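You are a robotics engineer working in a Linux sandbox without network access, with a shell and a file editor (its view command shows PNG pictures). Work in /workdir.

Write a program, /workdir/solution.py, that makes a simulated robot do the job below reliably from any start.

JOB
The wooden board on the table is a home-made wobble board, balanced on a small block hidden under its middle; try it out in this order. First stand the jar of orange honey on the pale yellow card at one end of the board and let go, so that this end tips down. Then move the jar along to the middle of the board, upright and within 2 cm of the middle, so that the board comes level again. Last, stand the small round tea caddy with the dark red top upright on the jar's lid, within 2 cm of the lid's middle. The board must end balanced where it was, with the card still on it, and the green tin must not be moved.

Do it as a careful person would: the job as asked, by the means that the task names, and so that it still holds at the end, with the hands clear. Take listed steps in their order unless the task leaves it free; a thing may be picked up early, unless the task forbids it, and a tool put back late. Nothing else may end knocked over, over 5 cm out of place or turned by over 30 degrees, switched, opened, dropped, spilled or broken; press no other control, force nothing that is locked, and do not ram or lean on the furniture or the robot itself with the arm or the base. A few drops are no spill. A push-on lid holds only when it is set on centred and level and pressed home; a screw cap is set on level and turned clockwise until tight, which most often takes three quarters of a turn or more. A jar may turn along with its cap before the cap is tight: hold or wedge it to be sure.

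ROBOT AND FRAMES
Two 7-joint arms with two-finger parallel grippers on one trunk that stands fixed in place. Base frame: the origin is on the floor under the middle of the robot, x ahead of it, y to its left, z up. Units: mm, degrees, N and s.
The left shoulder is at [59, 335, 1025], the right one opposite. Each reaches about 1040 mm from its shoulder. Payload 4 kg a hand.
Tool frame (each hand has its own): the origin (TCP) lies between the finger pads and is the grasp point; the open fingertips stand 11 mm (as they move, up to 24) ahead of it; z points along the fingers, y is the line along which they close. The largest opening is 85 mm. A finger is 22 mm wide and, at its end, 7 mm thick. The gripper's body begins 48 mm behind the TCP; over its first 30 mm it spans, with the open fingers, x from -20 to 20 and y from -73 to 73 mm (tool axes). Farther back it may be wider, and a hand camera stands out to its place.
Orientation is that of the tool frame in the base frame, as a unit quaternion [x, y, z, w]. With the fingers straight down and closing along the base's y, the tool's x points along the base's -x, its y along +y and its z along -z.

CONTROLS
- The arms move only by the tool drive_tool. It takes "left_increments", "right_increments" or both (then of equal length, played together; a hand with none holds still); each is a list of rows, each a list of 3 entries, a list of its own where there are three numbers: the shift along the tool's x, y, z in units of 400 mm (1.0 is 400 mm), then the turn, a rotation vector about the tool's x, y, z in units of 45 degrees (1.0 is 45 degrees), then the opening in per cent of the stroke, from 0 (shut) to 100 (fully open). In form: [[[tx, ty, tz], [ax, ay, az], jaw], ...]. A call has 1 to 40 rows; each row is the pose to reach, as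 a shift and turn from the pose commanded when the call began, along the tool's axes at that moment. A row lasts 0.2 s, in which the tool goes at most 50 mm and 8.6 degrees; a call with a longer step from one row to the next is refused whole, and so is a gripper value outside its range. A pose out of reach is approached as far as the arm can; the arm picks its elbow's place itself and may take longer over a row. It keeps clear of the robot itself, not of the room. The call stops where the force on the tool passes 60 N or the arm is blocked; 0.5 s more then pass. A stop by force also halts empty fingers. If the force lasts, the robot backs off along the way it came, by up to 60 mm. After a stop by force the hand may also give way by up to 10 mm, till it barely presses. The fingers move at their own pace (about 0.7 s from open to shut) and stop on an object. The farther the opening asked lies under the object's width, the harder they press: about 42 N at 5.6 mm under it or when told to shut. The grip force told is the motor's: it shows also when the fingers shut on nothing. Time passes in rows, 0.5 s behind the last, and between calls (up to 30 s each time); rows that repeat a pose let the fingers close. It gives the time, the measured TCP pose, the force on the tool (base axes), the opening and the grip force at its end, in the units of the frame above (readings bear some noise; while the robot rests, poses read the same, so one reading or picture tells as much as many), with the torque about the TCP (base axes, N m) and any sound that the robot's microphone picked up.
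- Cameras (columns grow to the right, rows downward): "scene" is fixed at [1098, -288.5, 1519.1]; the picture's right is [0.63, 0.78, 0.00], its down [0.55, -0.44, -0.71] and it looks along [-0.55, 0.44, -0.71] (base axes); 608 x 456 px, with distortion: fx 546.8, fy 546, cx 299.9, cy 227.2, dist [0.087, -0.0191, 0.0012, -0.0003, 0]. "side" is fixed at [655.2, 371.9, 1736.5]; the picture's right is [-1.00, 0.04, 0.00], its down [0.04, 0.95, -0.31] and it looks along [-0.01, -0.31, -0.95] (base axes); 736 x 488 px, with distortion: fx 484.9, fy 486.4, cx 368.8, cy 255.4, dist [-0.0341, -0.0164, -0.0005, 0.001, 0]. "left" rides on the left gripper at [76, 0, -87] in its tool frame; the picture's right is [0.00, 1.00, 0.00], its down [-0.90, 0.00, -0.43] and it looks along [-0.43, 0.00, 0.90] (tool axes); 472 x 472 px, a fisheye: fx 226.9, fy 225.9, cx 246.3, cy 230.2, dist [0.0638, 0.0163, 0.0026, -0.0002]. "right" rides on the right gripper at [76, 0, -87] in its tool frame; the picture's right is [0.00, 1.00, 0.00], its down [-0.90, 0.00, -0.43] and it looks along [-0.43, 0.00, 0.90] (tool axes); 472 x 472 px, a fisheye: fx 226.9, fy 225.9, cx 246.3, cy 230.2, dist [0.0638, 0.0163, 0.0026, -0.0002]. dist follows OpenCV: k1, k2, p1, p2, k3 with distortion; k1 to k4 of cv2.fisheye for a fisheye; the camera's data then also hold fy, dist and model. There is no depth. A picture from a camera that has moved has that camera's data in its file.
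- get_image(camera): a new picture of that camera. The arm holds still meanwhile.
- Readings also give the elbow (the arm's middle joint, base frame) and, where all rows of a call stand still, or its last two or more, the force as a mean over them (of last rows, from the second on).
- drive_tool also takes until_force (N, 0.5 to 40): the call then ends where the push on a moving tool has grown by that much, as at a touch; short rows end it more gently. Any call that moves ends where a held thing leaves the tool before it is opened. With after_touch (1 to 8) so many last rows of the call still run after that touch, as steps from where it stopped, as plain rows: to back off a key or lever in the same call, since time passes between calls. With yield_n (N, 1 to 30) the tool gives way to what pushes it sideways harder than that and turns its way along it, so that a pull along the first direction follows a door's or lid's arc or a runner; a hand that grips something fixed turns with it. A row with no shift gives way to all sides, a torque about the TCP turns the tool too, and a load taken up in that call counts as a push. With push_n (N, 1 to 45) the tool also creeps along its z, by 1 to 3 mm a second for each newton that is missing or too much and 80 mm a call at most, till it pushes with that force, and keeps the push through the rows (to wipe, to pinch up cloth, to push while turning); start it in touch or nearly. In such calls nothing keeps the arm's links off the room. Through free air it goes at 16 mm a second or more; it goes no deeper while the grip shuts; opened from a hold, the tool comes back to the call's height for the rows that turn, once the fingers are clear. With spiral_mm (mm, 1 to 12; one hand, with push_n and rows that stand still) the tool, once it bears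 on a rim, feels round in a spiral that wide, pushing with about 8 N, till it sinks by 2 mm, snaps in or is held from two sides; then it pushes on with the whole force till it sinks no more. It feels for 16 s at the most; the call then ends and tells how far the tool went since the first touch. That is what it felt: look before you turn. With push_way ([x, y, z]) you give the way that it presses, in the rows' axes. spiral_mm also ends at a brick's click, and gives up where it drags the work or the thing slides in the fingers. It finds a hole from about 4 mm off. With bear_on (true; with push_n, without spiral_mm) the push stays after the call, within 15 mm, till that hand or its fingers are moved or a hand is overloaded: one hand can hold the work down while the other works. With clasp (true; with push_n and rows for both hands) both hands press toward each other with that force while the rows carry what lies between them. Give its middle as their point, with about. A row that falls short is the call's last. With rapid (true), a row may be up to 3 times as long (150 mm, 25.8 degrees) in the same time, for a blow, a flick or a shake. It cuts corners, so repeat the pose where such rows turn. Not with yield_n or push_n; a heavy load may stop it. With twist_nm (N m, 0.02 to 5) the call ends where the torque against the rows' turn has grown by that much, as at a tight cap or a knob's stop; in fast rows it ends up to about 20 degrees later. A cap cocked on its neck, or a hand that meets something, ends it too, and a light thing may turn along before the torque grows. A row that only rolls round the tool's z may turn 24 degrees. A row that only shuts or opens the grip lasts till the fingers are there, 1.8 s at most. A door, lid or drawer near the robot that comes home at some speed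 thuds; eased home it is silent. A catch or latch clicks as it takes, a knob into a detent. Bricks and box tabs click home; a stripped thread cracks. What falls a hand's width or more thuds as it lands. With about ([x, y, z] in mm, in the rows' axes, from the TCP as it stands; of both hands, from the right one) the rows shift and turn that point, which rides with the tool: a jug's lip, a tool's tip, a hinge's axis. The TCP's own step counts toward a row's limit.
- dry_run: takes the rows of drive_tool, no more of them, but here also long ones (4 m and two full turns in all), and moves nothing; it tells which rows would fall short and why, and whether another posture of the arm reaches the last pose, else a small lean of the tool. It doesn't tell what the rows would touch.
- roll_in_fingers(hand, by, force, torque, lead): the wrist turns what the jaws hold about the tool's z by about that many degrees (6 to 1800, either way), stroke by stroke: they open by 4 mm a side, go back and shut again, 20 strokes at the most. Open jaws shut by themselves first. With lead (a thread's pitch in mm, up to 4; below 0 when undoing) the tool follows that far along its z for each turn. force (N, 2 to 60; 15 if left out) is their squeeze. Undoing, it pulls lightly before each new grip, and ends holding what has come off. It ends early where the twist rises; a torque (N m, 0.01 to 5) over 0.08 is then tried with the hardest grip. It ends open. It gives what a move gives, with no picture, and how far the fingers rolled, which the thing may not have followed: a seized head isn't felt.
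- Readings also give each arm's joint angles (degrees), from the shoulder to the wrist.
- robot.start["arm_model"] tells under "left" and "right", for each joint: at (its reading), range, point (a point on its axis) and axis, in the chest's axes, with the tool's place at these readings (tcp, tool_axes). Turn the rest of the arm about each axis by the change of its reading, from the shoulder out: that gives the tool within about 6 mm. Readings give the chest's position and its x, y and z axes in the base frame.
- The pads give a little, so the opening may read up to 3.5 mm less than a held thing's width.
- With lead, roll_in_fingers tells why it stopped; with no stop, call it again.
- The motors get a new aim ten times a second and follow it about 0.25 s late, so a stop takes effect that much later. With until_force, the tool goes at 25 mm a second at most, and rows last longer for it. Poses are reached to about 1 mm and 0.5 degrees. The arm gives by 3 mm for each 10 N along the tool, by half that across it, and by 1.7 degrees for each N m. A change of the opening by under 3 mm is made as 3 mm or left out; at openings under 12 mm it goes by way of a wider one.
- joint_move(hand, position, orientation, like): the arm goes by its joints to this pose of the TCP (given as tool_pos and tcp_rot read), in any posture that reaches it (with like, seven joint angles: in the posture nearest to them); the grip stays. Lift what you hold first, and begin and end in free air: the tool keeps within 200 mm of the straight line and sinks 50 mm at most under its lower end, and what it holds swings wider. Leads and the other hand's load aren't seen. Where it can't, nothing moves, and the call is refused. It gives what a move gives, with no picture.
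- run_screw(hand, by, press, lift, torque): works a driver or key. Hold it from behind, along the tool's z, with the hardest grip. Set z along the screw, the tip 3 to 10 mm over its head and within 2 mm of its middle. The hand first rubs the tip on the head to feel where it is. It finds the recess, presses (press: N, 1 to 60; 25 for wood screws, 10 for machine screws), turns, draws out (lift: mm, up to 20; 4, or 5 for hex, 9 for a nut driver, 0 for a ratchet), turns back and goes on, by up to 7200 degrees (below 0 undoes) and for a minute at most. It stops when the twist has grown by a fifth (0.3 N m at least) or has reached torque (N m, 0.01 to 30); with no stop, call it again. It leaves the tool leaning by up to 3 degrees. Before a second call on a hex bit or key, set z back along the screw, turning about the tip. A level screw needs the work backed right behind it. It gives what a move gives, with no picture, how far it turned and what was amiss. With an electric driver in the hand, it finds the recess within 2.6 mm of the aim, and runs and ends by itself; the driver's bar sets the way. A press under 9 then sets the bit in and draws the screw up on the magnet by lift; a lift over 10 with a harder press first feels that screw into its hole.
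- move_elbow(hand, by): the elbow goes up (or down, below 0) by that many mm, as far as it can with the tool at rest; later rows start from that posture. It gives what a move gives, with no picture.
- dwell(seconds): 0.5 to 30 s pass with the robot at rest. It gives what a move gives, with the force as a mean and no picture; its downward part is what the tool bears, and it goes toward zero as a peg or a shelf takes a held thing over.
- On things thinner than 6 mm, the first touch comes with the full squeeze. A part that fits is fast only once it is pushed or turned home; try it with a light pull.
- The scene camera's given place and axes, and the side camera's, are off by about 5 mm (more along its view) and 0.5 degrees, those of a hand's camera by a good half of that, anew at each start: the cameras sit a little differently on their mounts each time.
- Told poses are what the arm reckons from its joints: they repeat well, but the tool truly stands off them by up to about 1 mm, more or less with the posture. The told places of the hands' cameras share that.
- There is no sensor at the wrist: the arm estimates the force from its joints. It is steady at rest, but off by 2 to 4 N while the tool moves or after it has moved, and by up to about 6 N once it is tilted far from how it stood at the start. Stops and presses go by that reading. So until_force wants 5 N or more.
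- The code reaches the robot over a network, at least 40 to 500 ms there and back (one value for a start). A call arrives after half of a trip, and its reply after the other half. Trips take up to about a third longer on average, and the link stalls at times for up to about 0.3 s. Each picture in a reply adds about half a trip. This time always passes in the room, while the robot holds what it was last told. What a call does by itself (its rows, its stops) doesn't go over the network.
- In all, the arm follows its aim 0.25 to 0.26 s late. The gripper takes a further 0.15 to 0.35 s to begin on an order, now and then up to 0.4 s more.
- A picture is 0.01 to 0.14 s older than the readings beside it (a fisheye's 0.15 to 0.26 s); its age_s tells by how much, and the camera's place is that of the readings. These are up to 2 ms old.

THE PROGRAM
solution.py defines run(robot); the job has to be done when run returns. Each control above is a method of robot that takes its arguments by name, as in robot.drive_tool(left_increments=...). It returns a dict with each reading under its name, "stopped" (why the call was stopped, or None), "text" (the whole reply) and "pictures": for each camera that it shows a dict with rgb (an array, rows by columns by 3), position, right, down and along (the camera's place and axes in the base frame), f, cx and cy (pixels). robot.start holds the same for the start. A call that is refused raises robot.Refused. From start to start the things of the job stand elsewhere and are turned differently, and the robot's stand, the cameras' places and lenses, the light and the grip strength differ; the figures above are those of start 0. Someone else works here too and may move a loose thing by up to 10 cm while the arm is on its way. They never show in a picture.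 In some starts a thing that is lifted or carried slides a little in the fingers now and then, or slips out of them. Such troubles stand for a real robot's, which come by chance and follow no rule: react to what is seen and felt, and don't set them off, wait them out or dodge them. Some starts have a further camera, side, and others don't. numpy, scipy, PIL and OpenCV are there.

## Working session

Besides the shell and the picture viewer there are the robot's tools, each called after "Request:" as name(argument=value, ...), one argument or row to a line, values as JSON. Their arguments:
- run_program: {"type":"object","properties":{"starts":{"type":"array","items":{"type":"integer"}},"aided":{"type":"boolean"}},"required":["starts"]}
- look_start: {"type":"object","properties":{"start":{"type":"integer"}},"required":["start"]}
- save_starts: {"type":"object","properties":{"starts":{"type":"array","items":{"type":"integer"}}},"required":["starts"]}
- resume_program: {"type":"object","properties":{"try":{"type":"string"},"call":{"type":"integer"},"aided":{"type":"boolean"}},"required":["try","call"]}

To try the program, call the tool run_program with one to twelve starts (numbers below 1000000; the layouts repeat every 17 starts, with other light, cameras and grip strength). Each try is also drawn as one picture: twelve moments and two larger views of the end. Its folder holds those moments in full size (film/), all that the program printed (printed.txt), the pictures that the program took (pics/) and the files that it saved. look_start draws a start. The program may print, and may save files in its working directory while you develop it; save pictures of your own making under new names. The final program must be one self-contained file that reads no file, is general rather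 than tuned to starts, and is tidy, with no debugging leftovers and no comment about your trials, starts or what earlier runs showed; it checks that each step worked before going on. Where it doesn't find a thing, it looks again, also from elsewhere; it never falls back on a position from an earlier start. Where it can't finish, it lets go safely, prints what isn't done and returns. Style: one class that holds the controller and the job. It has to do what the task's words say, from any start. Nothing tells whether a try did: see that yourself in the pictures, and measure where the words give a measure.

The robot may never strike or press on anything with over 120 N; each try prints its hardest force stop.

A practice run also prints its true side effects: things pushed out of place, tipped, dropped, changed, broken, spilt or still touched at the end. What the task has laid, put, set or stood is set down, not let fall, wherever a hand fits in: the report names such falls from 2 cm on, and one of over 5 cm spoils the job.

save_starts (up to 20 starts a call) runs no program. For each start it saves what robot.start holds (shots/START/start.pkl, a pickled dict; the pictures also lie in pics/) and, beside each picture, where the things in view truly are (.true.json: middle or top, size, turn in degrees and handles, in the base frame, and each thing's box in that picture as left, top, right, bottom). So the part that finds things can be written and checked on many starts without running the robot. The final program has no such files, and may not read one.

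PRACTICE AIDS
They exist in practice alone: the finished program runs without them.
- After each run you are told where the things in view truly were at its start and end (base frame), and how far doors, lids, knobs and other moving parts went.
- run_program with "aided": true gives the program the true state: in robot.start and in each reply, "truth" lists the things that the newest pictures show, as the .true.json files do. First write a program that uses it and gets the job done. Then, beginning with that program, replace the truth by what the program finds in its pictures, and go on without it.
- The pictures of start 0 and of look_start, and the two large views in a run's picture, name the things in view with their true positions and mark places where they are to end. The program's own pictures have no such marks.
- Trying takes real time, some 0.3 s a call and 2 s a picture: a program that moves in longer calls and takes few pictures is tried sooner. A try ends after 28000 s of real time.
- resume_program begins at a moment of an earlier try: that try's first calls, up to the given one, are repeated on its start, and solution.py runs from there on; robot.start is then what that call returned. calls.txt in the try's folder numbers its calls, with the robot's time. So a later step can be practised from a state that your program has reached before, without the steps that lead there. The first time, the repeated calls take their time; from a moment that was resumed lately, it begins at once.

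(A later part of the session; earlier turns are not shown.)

Request:
run_program(
  starts=[408,52,54,55,58,61],
  aided=true,
)

```text
start 408: the program ran to its end; ended at 191 s after 123 calls; force stops 0; side effects: none; picture: runs/026_start408/film.png
truly, at the start (base frame, mm): sealed jar of orchard honey middle [700.0, -153.0, 795.0], turned -130.0 degrees; time card 11 middle [783.0, 0.0, 778.0], turned 137.0 degrees; bread board middle [780.0, 50.0, 771.0], turned 180.0 degrees; caddy of black tea middle [779.0, 402.0, 770.0], turned 130.0 degrees
truly, at the end (base frame, mm): sealed jar of orchard honey middle [737.0, -145.0, 783.0], turned 2.0 degrees; time card 11 middle [769.0, 32.0, 778.0], turned 137.0 degrees; bread board middle [781.0, 63.0, 771.0], turned 177.0 degrees; caddy of black tea middle [779.0, 402.0, 770.0], turned 130.0 degrees; tin of peas middle [950.0, -312.0, 805.0], turned 180.0 degrees
Trouble: the jar is not seen upright in the fingers.
-18 [ -27. -148.] F21 slid 32 tilt 9 -> 0 board [779.  51.] 180.0
-10 [ -27. -139.] F20 slid 28 tilt 9 -> 0 board [780.  58.] 178.0
-4 [ -40. -133.] F0 jar is not in the fingers tilt 90 -> 90 board [781.  63.] 177.0

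start 52: the program ran to its end; ended at 156 s after 113 calls; force stops 0; side effects: none; picture: runs/026_start52/film.png
truly, at the start (base frame, mm): sealed jar of orchard honey middle [586.0, -272.0, 795.0], turned -130.0 degrees; time card 11 middle [772.0, -25.0, 778.0], turned 132.0 degrees; bread board middle [780.0, 0.0, 771.0], turned 180.0 degrees; caddy of black tea middle [533.0, 47.0, 770.0], turned 79.0 degrees
truly, at the end (base frame, mm): sealed jar of orchard honey middle [687.0, -190.0, 783.0], turned -16.0 degrees; time card 11 middle [782.0, -5.0, 778.0], turned 119.0 degrees; bread board middle [783.0, 18.0, 771.0], turned 172.0 degrees; caddy of black tea middle [533.0, 47.0, 770.0], turned 79.0 degrees; tin of peas middle [950.0, -361.0, 805.0], turned 180.0 degrees
-26 [ -45. -156.] F36 slid 29 tilt 15 -> 0 board [781.   7.] 178.0
-18 [ -30. -148.] F38 slid 28 tilt 12 -> 0 board [782.  12.] 176.0
-10 [ -25. -140.] F45 slid 26 tilt 11 -> 90 board [783.  18.] 172.0

start 54: the program ran to its end; ended at 252 s after 177 calls; force stops 0; side effects: none; picture: runs/026_start54/film.png
truly, at the start (base frame, mm): sealed jar of orchard honey middle [800.0, -233.0, 795.0], turned -14.0 degrees; time card 11 middle [763.0, 64.0, 778.0], turned 65.0 degrees; bread board middle [780.0, 100.0, 771.0], turned 180.0 degrees; caddy of black tea middle [887.0, 294.0, 770.0], turned -135.0 degrees
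truly, at the end (base frame, mm): sealed jar of orchard honey middle [755.0, -66.0, 795.0], turned 22.0 degrees; time card 11 middle [765.0, 62.0, 773.0], turned 64.0 degrees; bread board middle [776.0, 109.0, 770.0], turned -179.0 degrees; caddy of black tea middle [887.0, 294.0, 770.0], turned -135.0 degrees; tin of peas middle [1014.0, -200.0, 805.0], turned -180.0 degrees
-26 [  -9. -155.] F34 slid 29 tilt 7 -> 0 board [779. 102.] -180.0
-18 [ -12. -147.] F35 slid 27 tilt 10 -> 0 board [779. 103.] 180.0
-10 [ -20. -139.] F35 slid 23 tilt 7 -> 0 board [779. 105.] 180.0
-4 [ -20. -133.] F35 slid 20 tilt 7 -> 0 board [778. 107.] 180.0
3 [ -18. -126.] F34 slid 24 tilt 6 -> 0 board [776. 109.] -179.0

start 55: the program ran to its end; ended at 53 s after 34 calls; force stops 0; side effects: none; picture: runs/026_start55/film.png
truly, at the start (base frame, mm): sealed jar of orchard honey middle [566.0, -157.0, 795.0], turned 75.0 degrees; time card 11 middle [761.0, -70.0, 778.0], turned 107.0 degrees; bread board middle [780.0, -50.0, 771.0], turned 180.0 degrees; caddy of black tea middle [752.0, 224.0, 770.0], turned 44.0 degrees
truly, at the end (base frame, mm): sealed jar of orchard honey middle [589.0, -149.0, 783.0], turned 103.0 degrees; time card 11 middle [769.0, -70.0, 778.0], turned 110.0 degrees; bread board middle [790.0, -51.0, 771.0], turned -177.0 degrees; caddy of black tea middle [752.0, 224.0, 770.0], turned 44.0 degrees; tin of peas middle [920.0, -350.0, 805.0], turned 180.0 degrees
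-26 [-115.  -54.] F0 jar is not in the fingers tilt 90 -> 90 board [790. -51.] -177.0

start 58: the program ran to its end; ended at 208 s after 165 calls; force stops 0; side effects: none; picture: runs/026_start58/film.png
truly, at the start (base frame, mm): sealed jar of orchard honey middle [611.0, -307.0, 795.0], turned -82.0 degrees; time card 11 middle [771.0, -95.0, 778.0], turned -173.0 degrees; bread board middle [780.0, -50.0, 771.0], turned 180.0 degrees; caddy of black tea middle [582.0, -55.0, 770.0], turned -147.0 degrees; tin of peas middle [883.0, -350.0, 805.0], turned 180.0 degrees
truly, at the end (base frame, mm): sealed jar of orchard honey middle [744.0, -217.0, 795.0], turned -94.0 degrees; time card 11 middle [765.0, -80.0, 778.0], turned -173.0 degrees; bread board middle [779.0, -46.0, 771.0], turned 180.0 degrees; caddy of black tea middle [582.0, -55.0, 770.0], turned -147.0 degrees; tin of peas middle [883.0, -350.0, 805.0], turned 180.0 degrees
-26 [ -31. -156.] F41 slid 31 tilt 6 -> 0 board [780. -50.] 180.0
Trouble: the jar has slid in the fingers.
-10 [ -32. -140.] F42 slid 24 tilt 9 -> 0 board [779. -48.] -180.0
-4 [ -28. -134.] F42 slid 20 tilt 9 -> 0 board [780. -48.] 180.0
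3 [ -26. -126.] F34 slid 29 tilt 6 -> 0 board [779. -46.] 180.0

start 61: the program ran to its end; ended at 197 s after 139 calls; force stops 0; side effects: none; picture: runs/026_start61/film.png
truly, at the start (base frame, mm): sealed jar of orchard honey middle [647.0, -266.0, 795.0], turned 46.0 degrees; time card 11 middle [796.0, -82.0, 778.0], turned -99.0 degrees; bread board middle [780.0, 0.0, 771.0], turned 180.0 degrees; caddy of black tea middle [544.0, 85.0, 770.0], turned 29.0 degrees
truly, at the end (base frame, mm): sealed jar of orchard honey middle [755.0, -206.0, 783.0], turned -6.0 degrees; time card 11 middle [793.0, -57.0, 778.0], turned -100.0 degrees; bread board middle [779.0, 6.0, 771.0], turned -179.0 degrees; caddy of black tea middle [544.0, 85.0, 770.0], turned 29.0 degrees; tin of peas middle [950.0, -392.0, 805.0], turned 180.0 degrees
-26 [ -13. -156.] F37 slid 30 tilt 9 -> 0 board [779.   2.] 180.0
-18 [ -10. -148.] F34 slid 29 tilt 8 -> 0 board [780.   2.] 180.0
-10 [  -9. -140.] F37 slid 28 tilt 11 -> 0 board [779.   4.] -180.0
-4 [ -10. -133.] F0 jar is not in the fingers tilt 90 -> 90 board [779.   6.] -179.0
```

```bash
cd /workdir; ls; ls runs | tail -20; cat dev/mk.sh; wc -l dev/main.py
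```

```text
dev
pics
runs
shots
solution.py
start0
022_start402
022_start403
022_start404
022_start405
022_start406
022_start407
022_start408
022_start409
022_start410
022_start411
022_start412
023_start408
024_start408
025_start408
026_start408
026_start52
026_start54
026_start55
026_start58
026_start61
#!/bin/bash
cd /workdir; if [ "$1" = dev ]; then cat dev/main.py dev/tail.py > solution.py; else cp dev/main.py solution.py; fi; python -m py_compile solution.py && echo ok; rm -rf __pycache__
882 dev/main.py
```

```bash
cd /workdir; sed -n 1,440p dev/main.py
```

```text
"""Tries out a wobble board with a jar of honey, then stands a tea caddy on the jar.

The hands work leaning forward with their cameras on top, which then look straight down on
what the fingers take. Things are carried low, so that a slip does no harm, and each step
is checked in a new picture before the next one begins. Units: mm, degrees, N.
"""
from itertools import product
from types import SimpleNamespace

import cv2
import numpy as np
from scipy.optimize import least_squares
from scipy.spatial.transform import Rotation as Rot

UP = np.array([0.0, 0.0, 1.0])
LEVEL = Rot.identity()
LIGHT, RED, YELLOW = range(3)

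TABLE = 750.0
BOARD_HALF = np.array([90.0, 130.0])
BOARD_THICK = 14.0
BLOCK_HALF = 12.0
BLOCK_HEIGHT = 14.0
BOARD_TOP = TABLE + BLOCK_HEIGHT + BOARD_THICK
CARD_HALF = np.array([40.0, 65.0])

HANDS = {'left': 1, 'right': -1}
STROKE = 85.0
POSTURE = [0.0, 20.0, 0.0, 100.0, 0.0, 35.0, 0.0]
WRIST_BEHIND = 310.0
WRIST_RANGE = (340.0, 700.0)
HAND_HULL = np.array([*product((-11, 11), (-50, 50), (15, -10)), *product((-14, 14), (-62, 62), (-30,)),
                      *product((-20, 20), (-73, -35, 0, 35, 73), (-48, -78)),
                      *product((-68,), (-30, 0, 30), (-82, -130)), *product((-50,), (-45, 0, 45), (-175, -220))])
LOOKOUTS = ((620.0, 340.0), (720.0, 180.0), (680.0, 500.0))
TRAVEL_HEIGHT = TABLE + 210.0
CLEARANCE = 8.0
ATTEMPTS = 20


# ---------------------------------------------------------------- geometry

def turned(yaw):
    return Rot.from_euler('z', yaw, degrees=True)


def yaw_of(rot):
    x = rot.apply([1, 0, 0])
    return np.degrees(np.arctan2(x[1], x[0]))


def lean_of(rot):
    """The part of a turn that takes a thing off the vertical."""
    return rot * turned(-yaw_of(rot))


def hand_frame(heading, tilt):
    """Fingers down and tilted toward the heading, with the camera on top."""
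    return Rot.from_euler('xyz', [180, -tilt, heading], degrees=True)


def at_height(point, z):
    return np.array([point[0], point[1], z])


def apart(a, b):
    """Distance as seen from above."""
    return np.linalg.norm((a - b)[..., :2], axis=-1)


def line(start, end, step):
    """Points at most a step apart that lead from start to end."""
    count = max(1, int(np.ceil(np.linalg.norm(end - start) / step)))
    return np.linspace(start, end, count + 1)[1:]


def grid(centre, half, step, rot=LEVEL):
    """Points of a plane rectangle: rows go along its x, columns along its y."""
    x, y = (np.arange(-(h // step), h // step + 1) * step for h in np.broadcast_to(half, 2))
    local = np.stack(np.broadcast_arrays(x[:, None], y[None, :], 0.0), -1)
    return centre + local @ rot.as_matrix().T


def work_area(height):
    return grid(np.array([830.0, 0.0, height]), (380, 720), 4.0)


# ---------------------------------------------------------------- pictures

def camera_axes(picture):
    return Rot.from_matrix(np.c_[picture['right'], picture['down'], picture['along']])


def project(view, points):
    """Pixels at which a camera sees base-frame points."""
    d = points - view['position']
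    x, y, z = d @ view['right'], d @ view['down'], d @ view['along']
    k = view['dist']
    if view['model'] == 'fisheye':
        r = np.hypot(x, y) + 1e-9
        t = np.arctan2(r, z)
        scale = t * np.polyval([k[3], k[2], k[1], k[0], 1], t * t) / r
        u, v = x * scale, y * scale
    else:
        x, y = x / np.maximum(z, 1), y / np.maximum(z, 1)
        r2 = np.minimum(x * x + y * y, 1.5)
        scale = np.polyval([k[4], k[1], k[0], 1], r2)
        u = x * scale + 2 * k[2] * x * y + k[3] * (r2 + 2 * x * x)
        v = y * scale + 2 * k[3] * x * y + k[2] * (r2 + 2 * y * y)
    return np.stack([view['cx'] + view['f'] * u, view['cy'] + view['fy'] * v], -1)


def onto_plane(view, points, centre, rot=LEVEL):
    """Where the camera's rays through points meet a plane, in that plane's axes."""
    eye = rot.inv().apply(view['position'] - centre)
    rays = (points - view['position']) @ rot.as_matrix()
    return eye - rays * (eye[2] / rays[..., 2:])


def colours(view, points):
    """Light, red and yellow at a 2-D array of points; NaN outside the picture."""
    pixels = project(view, points).astype(np.float32)
    return cv2.remap(view['colour'], pixels, None, cv2.INTER_LINEAR, borderValue=(np.nan,) * 3)


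def make_view(picture):
    """A picture with its colours told against the table top, which takes out light and cast."""
    view = {key: np.array(picture[key], float) for key in ('position', 'right', 'down', 'along')}
    view.update(f=picture['f'], fy=picture.get('fy', picture['f']), cx=picture['cx'], cy=picture['cy'],
                dist=picture.get('dist', np.zeros(5)), model=picture.get('model'))
    log = np.log(cv2.GaussianBlur(picture['rgb'].astype(np.float32), (0, 0), 0.7) + 10)
    view['colour'] = np.dstack([log.mean(2), log[..., 0] - log[..., 1], log[..., 1] - log[..., 2]])
    table = work_area(TABLE)[15::4, ::4]
    rays = table - view['position']
    seen = colours(view, table)[rays @ view['along'] > 0.6 * np.linalg.norm(rays, axis=-1)]
    seen = seen[np.isfinite(seen[:, LIGHT])]
    if len(seen):
        view['colour'] -= np.median(seen[seen[:, LIGHT] > np.percentile(seen[:, LIGHT], 75) - 0.5], 0)
    return view


def ramp(value, low, high):
    """0 under low and where nothing is seen, 1 over high."""
    return np.nan_to_num(np.clip((value - low) / (high - low), 0, 1))


def lit(colour):
    return ramp(colour[..., LIGHT], -1.3, -1.0)


def wood(colour):
    return ramp(colour[..., RED], 0.05, 0.11) * lit(colour)


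def honey(colour):
    return ramp(colour[..., YELLOW], 0.45, 0.7) * ramp(colour[..., RED], 0.08, 0.16)


def dark_red(colour):
    return ramp(colour[..., RED], 0.28, 0.4) * ramp(-colour[..., YELLOW], -0.25, -0.1)


def green(colour):
    return ramp(-colour[..., RED], 0.25, 0.4) * ramp(colour[..., YELLOW], 0.1, 0.3)


def any_step(inner, outer):
    return np.linalg.norm((inner - outer) * [1, 2, 1.5], axis=-1)


def red_step(inner, outer):
    return (inner - outer)[..., RED]


def wood_step(inner, outer):
    return red_step(inner, outer) * lit(inner) * lit(outer)


# colour shows at colour_height on a band of radius band (0: on the top); disc is the radius of
# the round mark on the top and rim its kind of edge; depth is how far under the top it is gripped.
JAR = SimpleNamespace(name='jar', radius=35.0, height=90.0, colour=honey, colour_height=68.0, band=35.0,
                      disc=31.7, contrast=(1, 2, 1.5), rim=any_step, depth=29.0)
CADDY = SimpleNamespace(name='caddy', radius=26.0, height=40.0, colour=dark_red, colour_height=40.0, band=0.0,
                        disc=21.5, contrast=(0, 1, 0), rim=red_step, depth=12.0)
TIN = SimpleNamespace(name='tin', radius=37.0, height=110.0, colour=green, colour_height=30.0, band=37.0)


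def finger_offset(view, position, rot, opening):
    """How far a hand camera truly stands off its told place (tool axes), from the open fingertips."""
    half = opening / 2 + 0.7
    run = np.linspace(0, 1, 8)[:, None]
    tip = [9, half, 11] + run * [-18, 0, 0]
    lower = [-11, half, 9] + run * [0, 0, -20]
    upper = [11, half + 7, 8] + run * [0, 0, -14]
    outward = np.repeat([[0, 0, 1.5], [-1.5, 0, 0], [0, 1, 0]], len(run), 0)
    points, outward = (np.r_[a, a * [1, -1, 1]] for a in (np.r_[tip, lower, upper], outward))
    best = np.zeros(3)
    for step in (1.0, 0.25):
        shifts = best + step * (np.indices((17,) * 3).reshape(3, -1).T - 8)
        free, dark = (colours(view, position + (points + side * outward - shifts[:, None]) @ rot.as_matrix().T)
                      for side in (1, -1))
        score = np.nan_to_num(np.tanh(free - dark)[..., LIGHT]).mean(1) - 0.0004 * np.sum(shifts ** 2, 1)
        best = shifts[score.argmax()]
    return best if score.max() > 0.2 else np.zeros(3)


def edge_points(view, points, normals, span, step):
    """The strongest step within span of each outline point, and how strong it is."""
    offsets = np.linspace(-span, span, 41)
    across = points[:, None] + offsets[:, None] * normals[:, None]
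    pixel = np.linalg.norm(points.mean(0) - view['position']) / view['f']
    inner, outer = (colours(view, across + side * pixel * normals[:, None]) for side in (-1, 1))
    strength = np.nan_to_num(step(inner, outer)) * (1 - 0.4 * (offsets / span) ** 2)
    best = np.arange(len(points)), strength.argmax(1)
    return across[best], strength[best]


def best_rectangle(votes, half, step, yaw_step):
    """Score, yaw and index of the rectangle that holds the most votes and has the fewest round it."""
    reach = int((np.hypot(*half) + 20) / step)
    x, y = (np.indices((2 * reach + 1,) * 2) - reach) * step
    best = (-np.inf,)
    for yaw in np.arange(-90, 90, yaw_step):
        c, s = np.cos(np.radians(yaw)), np.sin(np.radians(yaw))
        out = np.maximum(np.abs(c * x + s * y) - half[0], np.abs(c * y - s * x) - half[1])
        kernel = np.where(out < 0, 1.0, -1.0 * (out < 12)) / np.sum(out < 0)
        score = cv2.filter2D(votes, -1, kernel, borderType=cv2.BORDER_CONSTANT)
        peak = np.unravel_index(score.argmax(), score.shape)
        best = max(best, (score[peak], yaw, peak))
    return best


def spot_board(views):
    """Rough middle and turn of the board's top, or None."""
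    points = work_area(BOARD_TOP)
    seen = [colours(view, points) for view in views]
    votes = sum(map(wood, seen)) / np.maximum(sum(map(lit, seen)), 1)
    score, yaw, peak = best_rectangle(votes, BOARD_HALF, 4.0, 6)
    return (points[peak], turned(yaw)) if score > 0.3 else None


def spot_thing(views, thing):
    """Rough middle of a thing's top, from its colour, or None."""
    points = work_area(TABLE + thing.colour_height)
    votes = 0
    for view in views:
        toward = (view['position'] - points) * [1, 1, 0]
        toward /= np.linalg.norm(toward, axis=-1, keepdims=True) + 1e-6
        found = cv2.GaussianBlur(thing.colour(colours(view, points + 0.8 * thing.band * toward)), (0, 0), 3)
        votes = votes + np.minimum(found, 0.3) + 0.3 * found
    peak = np.unravel_index(votes.argmax(), votes.shape)
    return at_height(points[peak], TABLE + thing.height) if votes[peak] > 0.15 else None


def fit_board(view, middle, rot):
    """The share of the board's rounded edges that fits, with the middle and turn of its top."""
    outward = np.repeat([[1, 0, 0], [0, 1, 0], [-1, 0, 0], [0, -1, 0]], 30, 0)
    sideways = np.cross(UP, outward) * np.tile(np.linspace(-0.9, 0.9, 30), 4)[:, None]
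    outline = (outward + sideways) * [*BOARD_HALF, 0]
    sunk = 0.4 * BOARD_THICK * UP

    def misfit(change):
        place, angles = np.split(pose + change, 2)
        turn = Rot.from_rotvec(angles, degrees=True)
        off = np.sum((onto_plane(view, rim, place - turn.apply(sunk), turn) - outline) * outward, 1)
        return np.r_[off[use], 0.5 * (place[2] - BOARD_TOP), 0.1 * angles[:2]]

    for span in (25.0, 12.0, 6.0, 4.0):
        rim, strength = edge_points(view, middle + rot.apply(outline - sunk), rot.apply(outward), span, wood_step)
        use = strength > 0.05
        if use.sum() < 30:
            return 0.0, middle, rot
        pose = np.r_[middle, rot.as_rotvec(degrees=True)]
        fit = least_squares(misfit, np.zeros(6), loss='cauchy', f_scale=span / 4)
        middle, rot = middle + fit.x[:3], Rot.from_rotvec(pose[3:] + fit.x[3:], degrees=True)
    return np.sum(np.abs(fit.fun[:-3]) < 1.5) / len(outline), middle, rot


def find_card(view, middle, rot, standing):
    """Middle and turn of the card in the board's axes, or None; standing holds things with their tops."""
    points = grid(middle, BOARD_HALF - 4, 2.0, rot)
    colour = colours(view, points)
    votes = (1 - 2 * wood(colour)) * lit(colour)
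    rays = view['position'] - points
    for thing, top in standing:
        for centre in top - np.linspace(0, thing.height, 10)[:, None] * rot.apply(UP):
            crossing = points + rays * (centre[2] - points[..., 2:]) / rays[..., 2:]
            votes[apart(crossing, centre) < thing.radius + 3] = 0
    score, yaw, peak = best_rectangle(votes, CARD_HALF, 2.0, 3)
    return (rot.inv().apply(points[peak] - middle), turned(yaw)) if score > 0.2 else None


def best_ring(view, thing, centre, reach, heights, allowed):
    """Score and middle of the best outline of a thing's round top near centre, at one of the heights."""
    radius = thing.disc
    points = grid(centre, reach + 1.5 * radius, 1.0)
    image = cv2.GaussianBlur(colours(view, points) * np.float32(thing.contrast), (0, 0), 1.0)
    gx, gy = np.nan_to_num(np.gradient(image, axis=(0, 1)))
    power = (gx * gx + gy * gy).sum(-1) + 0.02 ** 2
    cos2, sin2 = (gx * gx - gy * gy).sum(-1) / power, (2 * gx * gy).sum(-1) / power
    eye, best = view['position'], (0.0, centre)
    for height in heights:
        scale = (eye[2] - height) / (eye[2] - centre[2])
        half = int(radius / scale) + 4
        x, y = np.indices((2 * half + 1,) * 2) - half
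        ring = np.exp(-0.5 * (np.hypot(x, y) - radius / scale) ** 2)
        score = sum(cv2.filter2D(part, -1, ring * wave(2 * np.arctan2(y, x)) / ring.sum(),
                                 borderType=cv2.BORDER_CONSTANT) for part, wave in ((cos2, np.cos), (sin2, np.sin)))
        places = eye + (points - eye) * scale
        score *= (apart(places, centre) < reach) & allowed(places)
        peak = np.unravel_index(score.argmax(), score.shape)
        if score[peak] > best[0]:
            best = score[peak], places[peak]
    return best


def fit_disc(view, centre, thing, rot):
    """The share of the rim that fits and the middle of a thing's top; rim seen against its own side is left out."""
    angles = np.linspace(0, 2 * np.pi, 72, endpoint=False)
    normals = rot.apply(np.c_[np.cos(angles), np.sin(angles), 0 * angles])
    if thing.disc > thing.radius - 4:
        normals = normals[normals @ (view['position'] - centre) < thing.disc + 5]
    for span in (4.0, 2.5, 2.0):
        rim, strength = edge_points(view, centre + thing.disc * normals, normals, span, thing.rim)
        rim = rim[strength > 0.06]
        if len(rim) < 12:
            return 0.0, centre
        fit = least_squares(lambda by: np.linalg.norm(onto_plane(view, rim, centre + by, rot), axis=1) - thing.disc,
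                            np.zeros(3), loss='cauchy', f_scale=0.7)
        centre = centre + fit.x
    return np.sum(np.abs(fit.fun) < 1.2) / len(normals), centre


# ---------------------------------------------------------------- the robot and its job

class WobbleBoardJob:
    def __init__(self, robot):
        self.robot = robot
        self.readings = robot.start
        self.cameras = list(robot.start['pictures'])
        self.jaw = dict.fromkeys(HANDS, STROKE)
        self.camera_offset = dict.fromkeys(HANDS, np.zeros(3))
        self.shoulder, self.mount = {}, {}
        for hand in HANDS:
            joint = robot.start['arm_model'][hand]['point'][1]
            self.shoulder[hand] = robot.start['chest position'] + joint @ np.array(robot.start['chest axes'])
            (position, rot), picture = self.pose(hand), robot.start['pictures'][hand]
            self.mount[hand] = rot.inv().apply(picture['position'] - position), rot.inv() * camera_axes(picture)
        self.hand = 'right'
        self.hold = None
        self.failed_grips = []
        self.searches = 0
        self.board = self.board_home = self.card = self.parking = None
        self.tops = {}
        self.tipped = False
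        self.lever = 34.0
        self.balance = np.zeros(3)

    # ---- moving

    def pose(self, hand=None):
        hand = hand or self.hand
        return np.array(self.readings[hand + '_tool_pos']), Rot.from_quat(self.readings[hand + '_tcp_rot'])

    def opening(self):
        return self.readings[self.hand + '_gripper_width']

    def drive(self, steps, **options):
        rows = [[(shift / 400).tolist(), (turn / 45).tolist(), 100 * self.jaw[self.hand] / STROKE]
                for shift, turn in steps]
        self.readings = self.robot.drive_tool(**{self.hand + '_increments': rows}, **options)

    def set_jaw(self, opening):
        self.jaw[self.hand] = opening
        self.drive([(np.zeros(3), np.zeros(3))] * 2)

    def drive_to(self, position, rot, step, **options):
        """Goes in a straight line and tells how far from the goal the tool has ended."""
        here, axes = self.pose()
        shift, turn = axes.inv().apply(position - here), (axes.inv() * rot).as_rotvec(degrees=True)
        count = int(np.clip(np.ceil(max(np.linalg.norm(shift) / step, np.linalg.norm(turn) / 7.5)), 1, 40))
        self.drive([(shift * k / count, turn * k / count) for k in range(1, count + 1)], **options)
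        return np.linalg.norm(self.pose()[0] - position)

    def move(self, position, rot, step=40.0):
        short = self.drive_to(position, rot, step)
        if self.readings['stopped']:
            raise RuntimeError(self.readings['stopped'])
        if short > 10:
            self.failed_grips.append((self.hand, rot))
            raise RuntimeError(f'the {self.hand} hand fell short of its goal')

    def feel_down(self, position, rot, step, slack):
        """Goes gently to a pose and tells whether it met something; a stop farther off than slack is tried twice."""
        left = np.inf
        for _ in range(5):
            before, left = left, self.drive_to(position, rot, step, until_force=6.5)
            if left < slack or left > before - 2:
                break
        return bool(self.readings['stopped']) or left > 3

    def rise(self):
        position, rot = self.pose()
        if position[2] < TRAVEL_HEIGHT - 10:
            self.move(at_height(position, TRAVEL_HEIGHT), rot)

    def travel(self, position, rot):
        """Goes to a pose at or above travel height, over everything on the table."""
        here, axes = self.pose()
        if np.linalg.norm(position - here) > 5 or (axes.inv() * rot).magnitude() > 0.05:
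            self.rise()
            self.move(position, rot)

    def go_to_lookout(self, index=0):
        x, y = LOOKOUTS[index]
        self.travel(np.array([x, y * HANDS[self.hand], TRAVEL_HEIGHT + 40]), hand_frame(0, 28))

    def unwind(self):
        """Brings an arm whose joints have little room left back into the plain elbow-up posture."""
        if np.abs(np.subtract(self.readings[self.hand + '_joint angles'], POSTURE)).max() > 100:
            self.go_to_lookout()
            position, rot = self.pose()
            try:
                self.readings = self.robot.joint_move(hand=self.hand, position=position.tolist(),
                                                      orientation=rot.as_quat().tolist(), like=POSTURE)
            except self.robot.Refused as refusal:
                print(f'The {self.hand} arm keeps its posture: {refusal}')

    def use(self, hand):
        """Changes hands, with the other one out of the way."""
        if hand != self.hand:
            self.go_to_lookout()
            self.hand = hand

    def heading(self, hand, point):
        way = point - self.shoulder[hand]
        return np.degrees(np.arctan2(way[1], way[0]))

    def turn_cameras_up(self):
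        """Rolls each hand half round, the way its last joint has room for, and calibrates its camera."""
```

```bash
cd /workdir; sed -n 440,900p dev/main.py
```

```text
        """Rolls each hand half round, the way its last joint has room for, and calibrates its camera."""
        for self.hand in HANDS:
            arm = self.robot.start['arm_model'][self.hand]
            way = -np.sign(arm['at'][6] * np.dot(arm['axis'][6], arm['tool_axes'][2]))
            self.rise()
            position, rot = self.pose()
            self.move(position, rot * turned(90 * way))
            self.go_to_lookout()
            self.unwind()
            view = self.look()
            self.camera_offset[self.hand] = finger_offset(view, *view['tool'], self.opening())

    # ---- seeing

    def look(self, camera=None):
        camera = camera or self.hand
        view = make_view(self.robot.get_image(camera=camera)['pictures'][camera])
        if camera in HANDS:
            place, axes = self.mount[camera]
            rot = camera_axes(view) * axes.inv()
            view['tool'] = view['position'] - rot.apply(place), rot
            view['position'] += rot.apply(self.camera_offset[camera])
        return view

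    def search(self, what, spot):
        """What spot finds in all cameras' views, from one pair of lookouts after another."""
        for _ in LOOKOUTS:
            index = self.searches % len(LOOKOUTS)
            for self.hand in sorted(HANDS, key=lambda hand: hand != self.hand):
                self.go_to_lookout(index)
            views = [self.look(camera) for camera in self.cameras]
            for self.hand in HANDS:
                self.go_to_lookout()
            for thing in (JAR, CADDY, TIN):
                if thing.name not in self.tops and (top := spot_thing(views, thing)) is not None:
                    self.tops[thing.name] = top
            if (found := spot(views)) is not None:
                return found
            self.searches += 1
        raise RuntimeError(f'the {what} is not to be seen')

    def on_board(self, point):
        """A point in the board's axes, from the middle of its top."""
        middle, rot = self.board
        return (point - middle) @ rot.as_matrix()

    def is_over_board(self, point):
        return np.all(np.abs(self.on_board(point)[:2]) <= BOARD_HALF)

    def level_board(self):
        """Middle and turn that the board's top has when it lies level."""
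        middle, rot = self.board
        return at_height(middle - BOARD_THICK * rot.apply(UP), BOARD_TOP), turned(yaw_of(rot))

    def tipped_board(self, end):
        """Middle and turn of the board's top with one end (+1 or -1 along its y) down on the table."""
        middle, rot = self.level_board()
        tip = Rot.from_rotvec([-end * np.arcsin(BLOCK_HEIGHT / (BOARD_HALF[1] - BLOCK_HALF)), 0, 0])
        pivot = np.array([0, end * BLOCK_HALF, -BOARD_THICK])
        return middle + rot.apply(pivot - tip.apply(pivot)), rot * tip

    def support(self, thing, top):
        """Height and lean that a thing's top has if it stands about there: on the jar, the board or the table."""
        middle, rot = self.board
        normal = rot.apply(UP)
        foot = top - thing.height * normal
        if not self.is_over_board(foot):
            return TABLE + thing.height, LEVEL
        height = BOARD_TOP - np.dot((foot - middle)[:2], normal[:2]) + thing.height * normal[2]
        if thing is CADDY and top[2] > height + JAR.height / 2:
            height += JAR.height
        return height, (lean_of(rot) if normal[2] < np.cos(np.radians(3)) else LEVEL)

    def find_top(self, view, thing, near, reach, heights, lean=None):
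        """Middle of a thing's round top, or None."""
        def allowed(places):
            red = cv2.blur(dark_red(colours(view, places)), (25, 25))
            tin = self.tops.get(TIN.name)
            return ((red > 0.3) == (thing is CADDY)) & (tin is None or apart(places, tin) > 45)

        score, top = best_ring(view, thing, near, reach, heights, allowed)
        share, top = fit_disc(view, top, thing, self.support(thing, top)[1] if lean is None else lean)
        return top if score + share > (1.35 if reach > 30 else 1.05) else None

    def find_standing(self, view, thing, near, reach):
        """Middle of the top of a thing that stands near a place, or None."""
        floors = [TABLE, BOARD_TOP - CLEARANCE, BOARD_TOP] + [BOARD_TOP + JAR.height] * (thing is CADDY)
        floors = [floor for floor in floors if floor + thing.height < view['position'][2] - 50]
        top = self.find_top(view, thing, at_height(near, floors[0] + thing.height), reach, np.add(floors, thing.height))
        if top is not None:
            height, eye = self.support(thing, top)[0], view['position']
            if abs(top[2] - height) < 0.08 * (eye[2] - height):
                top = eye + (top - eye) * (eye[2] - height) / (eye[2] - top[2])
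            self.tops[thing.name] = top
        return top

    def view_board(self):
        """Looks down on the board and measures how it lies; gives the view."""
        for attempt in range(3):
            if self.board is None or attempt:
                self.searches += attempt > 0
                self.board = self.search('board', spot_board)
                self.use(min(HANDS, key=lambda hand: apart(self.shoulder[hand], self.board[0])))
            middle = self.board[0]
            heading = self.heading(self.hand, middle) + (0, 20, -20)[self.searches % 3]
            self.travel(at_height(middle - turned(heading).apply([90, 0, 0]), TRAVEL_HEIGHT + 10),
                        hand_frame(heading, 28))
            view = self.look()
            guesses = self.level_board(), self.tipped_board(1), self.tipped_board(-1)
            share, middle, rot = max((fit_board(view, *guess) for guess in guesses), key=lambda fit: fit[0])
            if share > 0.5:
                self.board = middle, rot
                return view
        raise RuntimeError('the edges of the board are not to be made out')

    # ---- planning

    def gaps(self, points, but):
        """How far points are from the board, the table and the things but one."""
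        local = self.on_board(points)
        outside = np.linalg.norm(np.maximum(np.abs(local[..., :2]) - BOARD_HALF, 0), axis=-1)
        gap = np.minimum(np.maximum(outside, 3 * local[..., 2]), 3 * (points[..., 2] - TABLE))
        for thing in (JAR, CADDY, TIN):
            if thing is not but and thing.name in self.tops:
                top = self.tops[thing.name]
                gap = np.minimum(gap, np.maximum(apart(points, top) - thing.radius, points[..., 2] - top[2]))
        return gap

    def awkwardness(self, thing, hand, rot, tools):
        """How far the tool at these places is out of reach or too near to other things."""
        wrist = np.linalg.norm(tools - WRIST_BEHIND * rot.apply(UP) - self.shoulder[hand], axis=-1)
        strain = np.max(np.abs(wrist - np.clip(wrist, *WRIST_RANGE)))
        crowding = np.clip(20 - self.gaps(tools[:, None] + rot.apply(HAND_HULL), thing), 0, None)
        return 3 * strain + np.max(np.sum(crowding ** 2, 1)) / 20

    def choose_grip(self, thing, foot):
        """Hand and hand frame that suit both taking the thing and standing it at foot."""
        ends = [self.tops[thing.name] - thing.depth * UP, foot + (thing.height - thing.depth) * UP]
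        tools = np.array(ends + [at_height(end, TRAVEL_HEIGHT) for end in ends])
        choices = []
        for hand, swing, tilt in product(HANDS, range(-60, 61, 10), (30, 36, 42, 48)):
            rot = hand_frame(np.mean([self.heading(hand, end) for end in ends]) + swing, tilt)
            effort = 0.1 * abs(swing) + 0.5 * tilt + 0.1 * apart(ends[0], self.shoulder[hand])
            effort += 8 * (hand != self.hand)
            effort += 10 * sum(hand == h and (rot.inv() * r).magnitude() < 0.3 for h, r in self.failed_grips)
            choices.append((self.awkwardness(thing, hand, rot, tools) + effort, hand, rot))
        return min(choices, key=lambda choice: choice[0])[1:]

    def choose_gate(self, thing, start, goal):
        """The place beside the board to which a thing is carried low, to be lifted there."""
        middle, rot = self.level_board()
        if np.all(np.abs(self.on_board(start)[:2]) < BOARD_HALF + thing.radius + 12):
            return start
        corners = [[1, 1], [-1, 1], [-1, -1], [1, -1], [1, 1]] * (BOARD_HALF + thing.radius + 14)
        rim = np.concatenate([line(a, b, 15) for a, b in zip(corners, corners[1:])])
        angles = np.radians(np.arange(0, 360, 20))
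        body = np.c_[thing.radius * np.cos(angles), thing.radius * np.sin(angles), 0 * angles]

        def cost(gate):
            low = line(start, gate, 15)
            high = line(at_height(gate, goal[2]), goal, 15)
            feet = np.r_[low + CLEARANCE * UP, high + 2 * CLEARANCE * UP]
            rub = np.clip(12 - self.gaps(feet[:, None] + body, thing).min(), 0, None)
            tools = feet + (thing.height - thing.depth) * UP
            return (apart(start, gate) + 3 * apart(gate, goal) + 100 * rub
                    + 10 * self.awkwardness(thing, self.hand, self.hold.frame, tools))

        return min([start, *(at_height(middle + rot.apply([*point, 0]), TABLE) for point in rim)], key=cost)

    def card_spot(self):
        """The place on the card (board axes) that is nearest its middle and tips that end, not the side."""
        middle, rot = self.card
        spots = grid(np.zeros(3), BOARD_HALF - JAR.radius - 3, 1.0).reshape(-1, 3)
        lever = spots[:, 1] * np.copysign(1, middle[1])
        spots = spots[(lever >= self.lever) & (np.abs(spots[:, 0]) <= 0.6 * lever)]
        return spots[np.argmin(np.sum((rot.inv().apply(spots - middle)[:, :2] / CARD_HALF) ** 2, 1))]

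    # ---- handling

    def reach_round(self, thing, foot):
        """Brings the open fingers round a thing that may be moved meanwhile; gives the hand frame and its lean."""
        for _ in range(8):
            if thing.name not in self.tops:
                self.search(thing.name, lambda views: self.tops.get(thing.name))
            hand, frame = self.choose_grip(thing, foot)
            self.use(hand)
            top = self.tops.pop(thing.name)
            self.travel(at_height(top, TRAVEL_HEIGHT), frame)
            seen = self.find_standing(self.look(), thing, top, 130)
            if seen is None:
                self.searches += 1
                continue
            if apart(seen, top) > 25:
                continue
            lean = self.support(thing, seen)[1]
            rot, axis = lean * frame, lean.apply(UP)
            self.move(seen + 35 * axis, rot)
            top = self.find_standing(self.look(), thing, seen, 60)
            if top is None or apart(top, seen) > 5:
                continue
            grasp = top - thing.depth * axis
            self.feel_down(grasp, rot, 4.0, 4.0)
            if np.linalg.norm(self.pose()[0] - grasp) < 5:
                seen = self.find_standing(self.look(), thing, top, 30)
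                if seen is not None and apart(seen, top) < 4:
                    return frame, lean
            else:
                self.failed_grips.append((hand, frame))
            self.move(top + 35 * axis, rot, 15.0)
        raise RuntimeError(f'the fingers could not be brought round the {thing.name}')

    def pick(self, thing, foot):
        """Grips a thing in a way that suits standing it at foot; gives the place of its own foot."""
        frame, lean = self.reach_round(thing, foot)
        top = self.tops[thing.name]
        start = top - thing.height * lean.apply(UP)
        position, rot = self.pose()
        self.hold = SimpleNamespace(thing=thing, frame=frame, lean=lean, top=rot.inv().apply(top - position),
                                    refuge=(start, lean))
        self.set_jaw(2 * thing.radius - 14)
        self.check_hold()
        return start

    def is_gripping(self):
        return self.opening() > self.jaw[self.hand] + 3

    def see_held(self):
        """Measures where the thing sits between the fingers; tells whether it was seen."""
        hold = self.hold
        for _ in range(2):
            view = self.look()
            position, rot = view['tool']
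            expected = position + rot.apply(hold.top)
            top = self.find_top(view, hold.thing, expected, 25, expected[2] - np.arange(-3, 45, 3), hold.lean)
            if top is not None:
                hold.top = rot.inv().apply(top - position)
                self.tops[hold.thing.name] = top
                return True
        return False

    def slide(self):
        """How far the thing has slid down in the fingers in all."""
        return self.hold.thing.depth - self.pose()[1].apply(self.hold.top)[2]

    def check_hold(self):
        if self.readings[self.hand + '_grip_force'] < 10:
            self.set_jaw(self.jaw[self.hand])
        if not self.is_gripping():
            raise RuntimeError(f'the {self.hold.thing.name} is not in the fingers')
        if not self.see_held():
            raise RuntimeError(f'the {self.hold.thing.name} is not seen upright in the fingers')

    def grip_deeper(self):
        """Runs the barely open fingers down a thing that has slipped onto the board's edge; they keep it up."""
        thing, shut = self.hold.thing, self.jaw[self.hand]
        self.set_jaw(2 * thing.radius + 5)
        self.see_held()
        position, rot = self.pose()
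        top = position + rot.apply(self.hold.top)
        self.feel_down(top - (thing.depth - 4) * UP, rot, 4.0, 4.0)
        self.hold.top = rot.inv().apply(top - self.pose()[0])
        self.set_jaw(shut)
        self.see_held()

    def tool_for(self, foot, lean):
        """The tool's pose that has the held thing stand at foot."""
        rot = lean * self.hold.frame
        return foot + self.hold.thing.height * lean.apply(UP) - rot.apply(self.hold.top), rot

    def held_foot(self):
        position, rot = self.pose()
        return position + rot.apply(self.hold.top) - self.hold.thing.height * self.hold.lean.apply(UP)

    def carry_to(self, foot, step=40.0, may_slide=np.inf):
        """Carries the thing upright to foot, making up for a slide in the fingers."""
        for _ in range(3):
            self.move(*self.tool_for(foot, LEVEL), step)
            self.hold.lean = LEVEL
            self.check_hold()
            if self.slide() > may_slide:
                raise RuntimeError(f'the {self.hold.thing.name} has slid in the fingers')
            if self.held_foot()[2] > foot[2] - 3.5:
                return
            step = 4.0
        raise RuntimeError(f'the {self.hold.thing.name} keeps sliding in the fingers')

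    def bring_beside_board(self, thing, goal, height):
        """Takes a thing, carries it low to the board's edge and lifts it to a height; gives its foot."""
        start = self.pick(thing, goal)
        gate = self.choose_gate(thing, start, goal)
        if start[2] > TABLE + CLEARANCE:
            self.carry_to(at_height(start, max(start[2], BOARD_TOP) + CLEARANCE), 3.0)
        else:
            self.parking = gate
            self.carry_to(start + CLEARANCE * UP, 4.0, may_slide=12)
        if gate is not start:
            self.hold.refuge = None
            self.carry_to(gate + CLEARANCE * UP, may_slide=12)
            self.hold.refuge = gate, LEVEL
        if self.held_foot()[2] < height - 4:
            self.carry_to(at_height(gate, height), may_slide=12)
        return at_height(gate, height)

    def set_down(self, foot, lean):
        """Lowers the thing till it stands, opens the fingers and draws them off along its axis."""
        thing, axis = self.hold.thing, lean.apply(UP)
        position, rot = self.tool_for(foot - 9 * UP, lean)
        self.hold.lean = lean
        if not self.feel_down(position, rot, 2.0, 12.0) and foot[2] > TABLE + CLEARANCE:
            raise RuntimeError(f'nothing is felt under the {thing.name}')
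        self.tops[thing.name] = foot + thing.height * axis
        self.set_jaw(STROKE)
        self.hold = None
        position, rot = self.pose()
        self.move(position + (thing.depth + 30) * axis, rot, 20.0)

    def let_go(self):
        """After a mishap: stands what is still held in a safe place, or takes the empty fingers away."""
        if self.hold is not None and self.is_gripping():
            foot, lean = self.hold.refuge or (at_height(self.held_foot(), TABLE), LEVEL)
            self.hold.refuge = None
            if apart(self.held_foot(), foot) > 8:
                if self.slide() > 18 and self.held_foot()[2] < BOARD_TOP:
                    self.grip_deeper()
                here = self.held_foot()
                height = max(here[2] + 3, BOARD_TOP + 2 * CLEARANCE)
                for via in (here, foot):
                    self.drive_to(*self.tool_for(at_height(via, height), self.hold.lean), 8.0)
            if self.is_gripping():
                self.set_down(foot, lean)
        if self.hold is not None:
            self.hold = None
            position, rot = self.pose()
            self.drive_to(position + 50 * UP, rot, 15.0)
            self.set_jaw(STROKE)

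    # ---- the job

    def stand_jar(self, spot, board):
        """Stands the jar on a spot of the board (board axes), which then lies as given."""
        middle, rot = self.level_board()
        goal = middle + rot.apply(spot)
        start = self.bring_beside_board(JAR, goal, BOARD_TOP + CLEARANCE)
        for foot in line(start, goal + CLEARANCE * UP, 20.0):
            self.carry_to(foot, 10.0, may_slide=np.inf if self.is_over_board(foot) else 25)
        self.set_down(board[0] + board[1].apply(spot), lean_of(board[1]))

    def stand_caddy(self):
        """Stands the caddy on the middle of the lid, having made sure that the jar is still in its place."""
        lid = self.tops[JAR.name]
        self.bring_beside_board(CADDY, lid, lid[2] + 2 * CLEARANCE)
        seen = self.find_top(self.look(), JAR, lid, 110, [lid[2], lid[2] - CLEARANCE, TABLE + JAR.height])
        if seen is not None and apart(seen, lid) > 12:
            raise RuntimeError('the jar has been moved')
        self.carry_to(lid + 2 * CLEARANCE * UP)
        self.set_down(lid, LEVEL)

    def take_caddy_off(self):
        """Lifts the caddy over the jar and stands it on the table beside the board."""
        height = BOARD_TOP + JAR.height + 2 * CLEARANCE
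        start = self.pick(CADDY, self.parking)
        self.carry_to(at_height(start, height), 10.0)
        self.carry_to(at_height(self.parking, height))
        self.hold.refuge = self.parking, LEVEL
        self.carry_to(self.parking + CLEARANCE * UP)
        self.set_down(self.parking, LEVEL)

    def inspect(self):
        """Measures the board; gives the card and the tops of jar and caddy, or None for what is not on it."""
        view = self.view_board()
        middle, rot = self.board
        caddy = self.find_standing(view, CADDY, middle, 200)
        covered = caddy is not None and caddy[2] > BOARD_TOP + JAR.height
        lid = self.tops.get(JAR.name) if covered else self.find_standing(view, JAR, middle, 200)
        standing = [(thing, top) for thing, top in ((JAR, lid), (CADDY, caddy)) if top is not None]
        card = find_card(view, middle, rot, standing)
        return card, *(top if top is not None and self.is_over_board(top) else None for top in (lid, caddy))

    def next_step(self):
        """Inspects the board; gives in words what is not done, if anything, and the action for it, if any."""
        card, lid, caddy = self.inspect()
        self.card = card or self.card
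        self.board_home = self.board_home or self.level_board()
        jar = np.full(2, np.inf) if lid is None else self.on_board(lid)[:2]
        slope = np.degrees(self.board[1].inv().apply(UP)[:2])
        level = np.linalg.norm(slope) < 3.5
        off_middle = np.linalg.norm(jar - self.balance[:2])
        if caddy is not None and self.parking is not None:
            if not level or off_middle > 16:
                return 'the board is not balanced under the caddy', self.take_caddy_off
            if apart(caddy, lid) > 13:
                return 'the caddy is not in the middle of the lid', self.stand_caddy
            if apart(self.level_board()[0], self.board_home[0]) > 20:
                return 'the board is not where it was', None
            if card is None:
                return 'the card is not to be seen on the board', None
            return None, None
        if not self.tipped:
            if self.card is None:
                self.searches += 1
                raise RuntimeError('the card is not to be seen on the board')
            spot = self.card_spot()
            end = np.sign(spot[1])
            on_card = np.linalg.norm(jar - spot[:2]) < 15
            self.tipped = on_card and -end * slope[1] > 4
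            if not self.tipped:
                self.lever = min(self.lever + 10 * on_card, 80)
                return ('the jar has not tipped the board from the card',
                        lambda: self.stand_jar(self.card_spot(), self.tipped_board(end)))
        if off_middle < 11:
            if level:
                return 'the caddy is not on the jar', self.stand_caddy
            self.balance[:2] = 8 * slope / np.linalg.norm(slope)
        return ('the jar does not balance the board in its middle',
                lambda: self.stand_jar(self.balance, self.level_board()))

    def work(self):
        """Does step after step, each again if it went wrong; gives what is left undone, or None."""
        undone = 'nothing has been moved'
        for attempts_left in range(ATTEMPTS, -1, -1):
            try:
                self.let_go()
                self.unwind()
                undone, action = self.next_step()
                if action is None or not attempts_left:
                    break
                action()
            except (RuntimeError, self.robot.Refused) as trouble:
                print(f'Trouble: {trouble}.')
        return undone

    def run(self):
        try:
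            self.turn_cameras_up()
            undone = self.work()
            self.go_to_lookout()
        except (RuntimeError, self.robot.Refused) as trouble:
            undone = trouble
        print(f'Not done: {undone}.' if undone else 'Done.')


def run(robot):
    WobbleBoardJob(robot).run()
```

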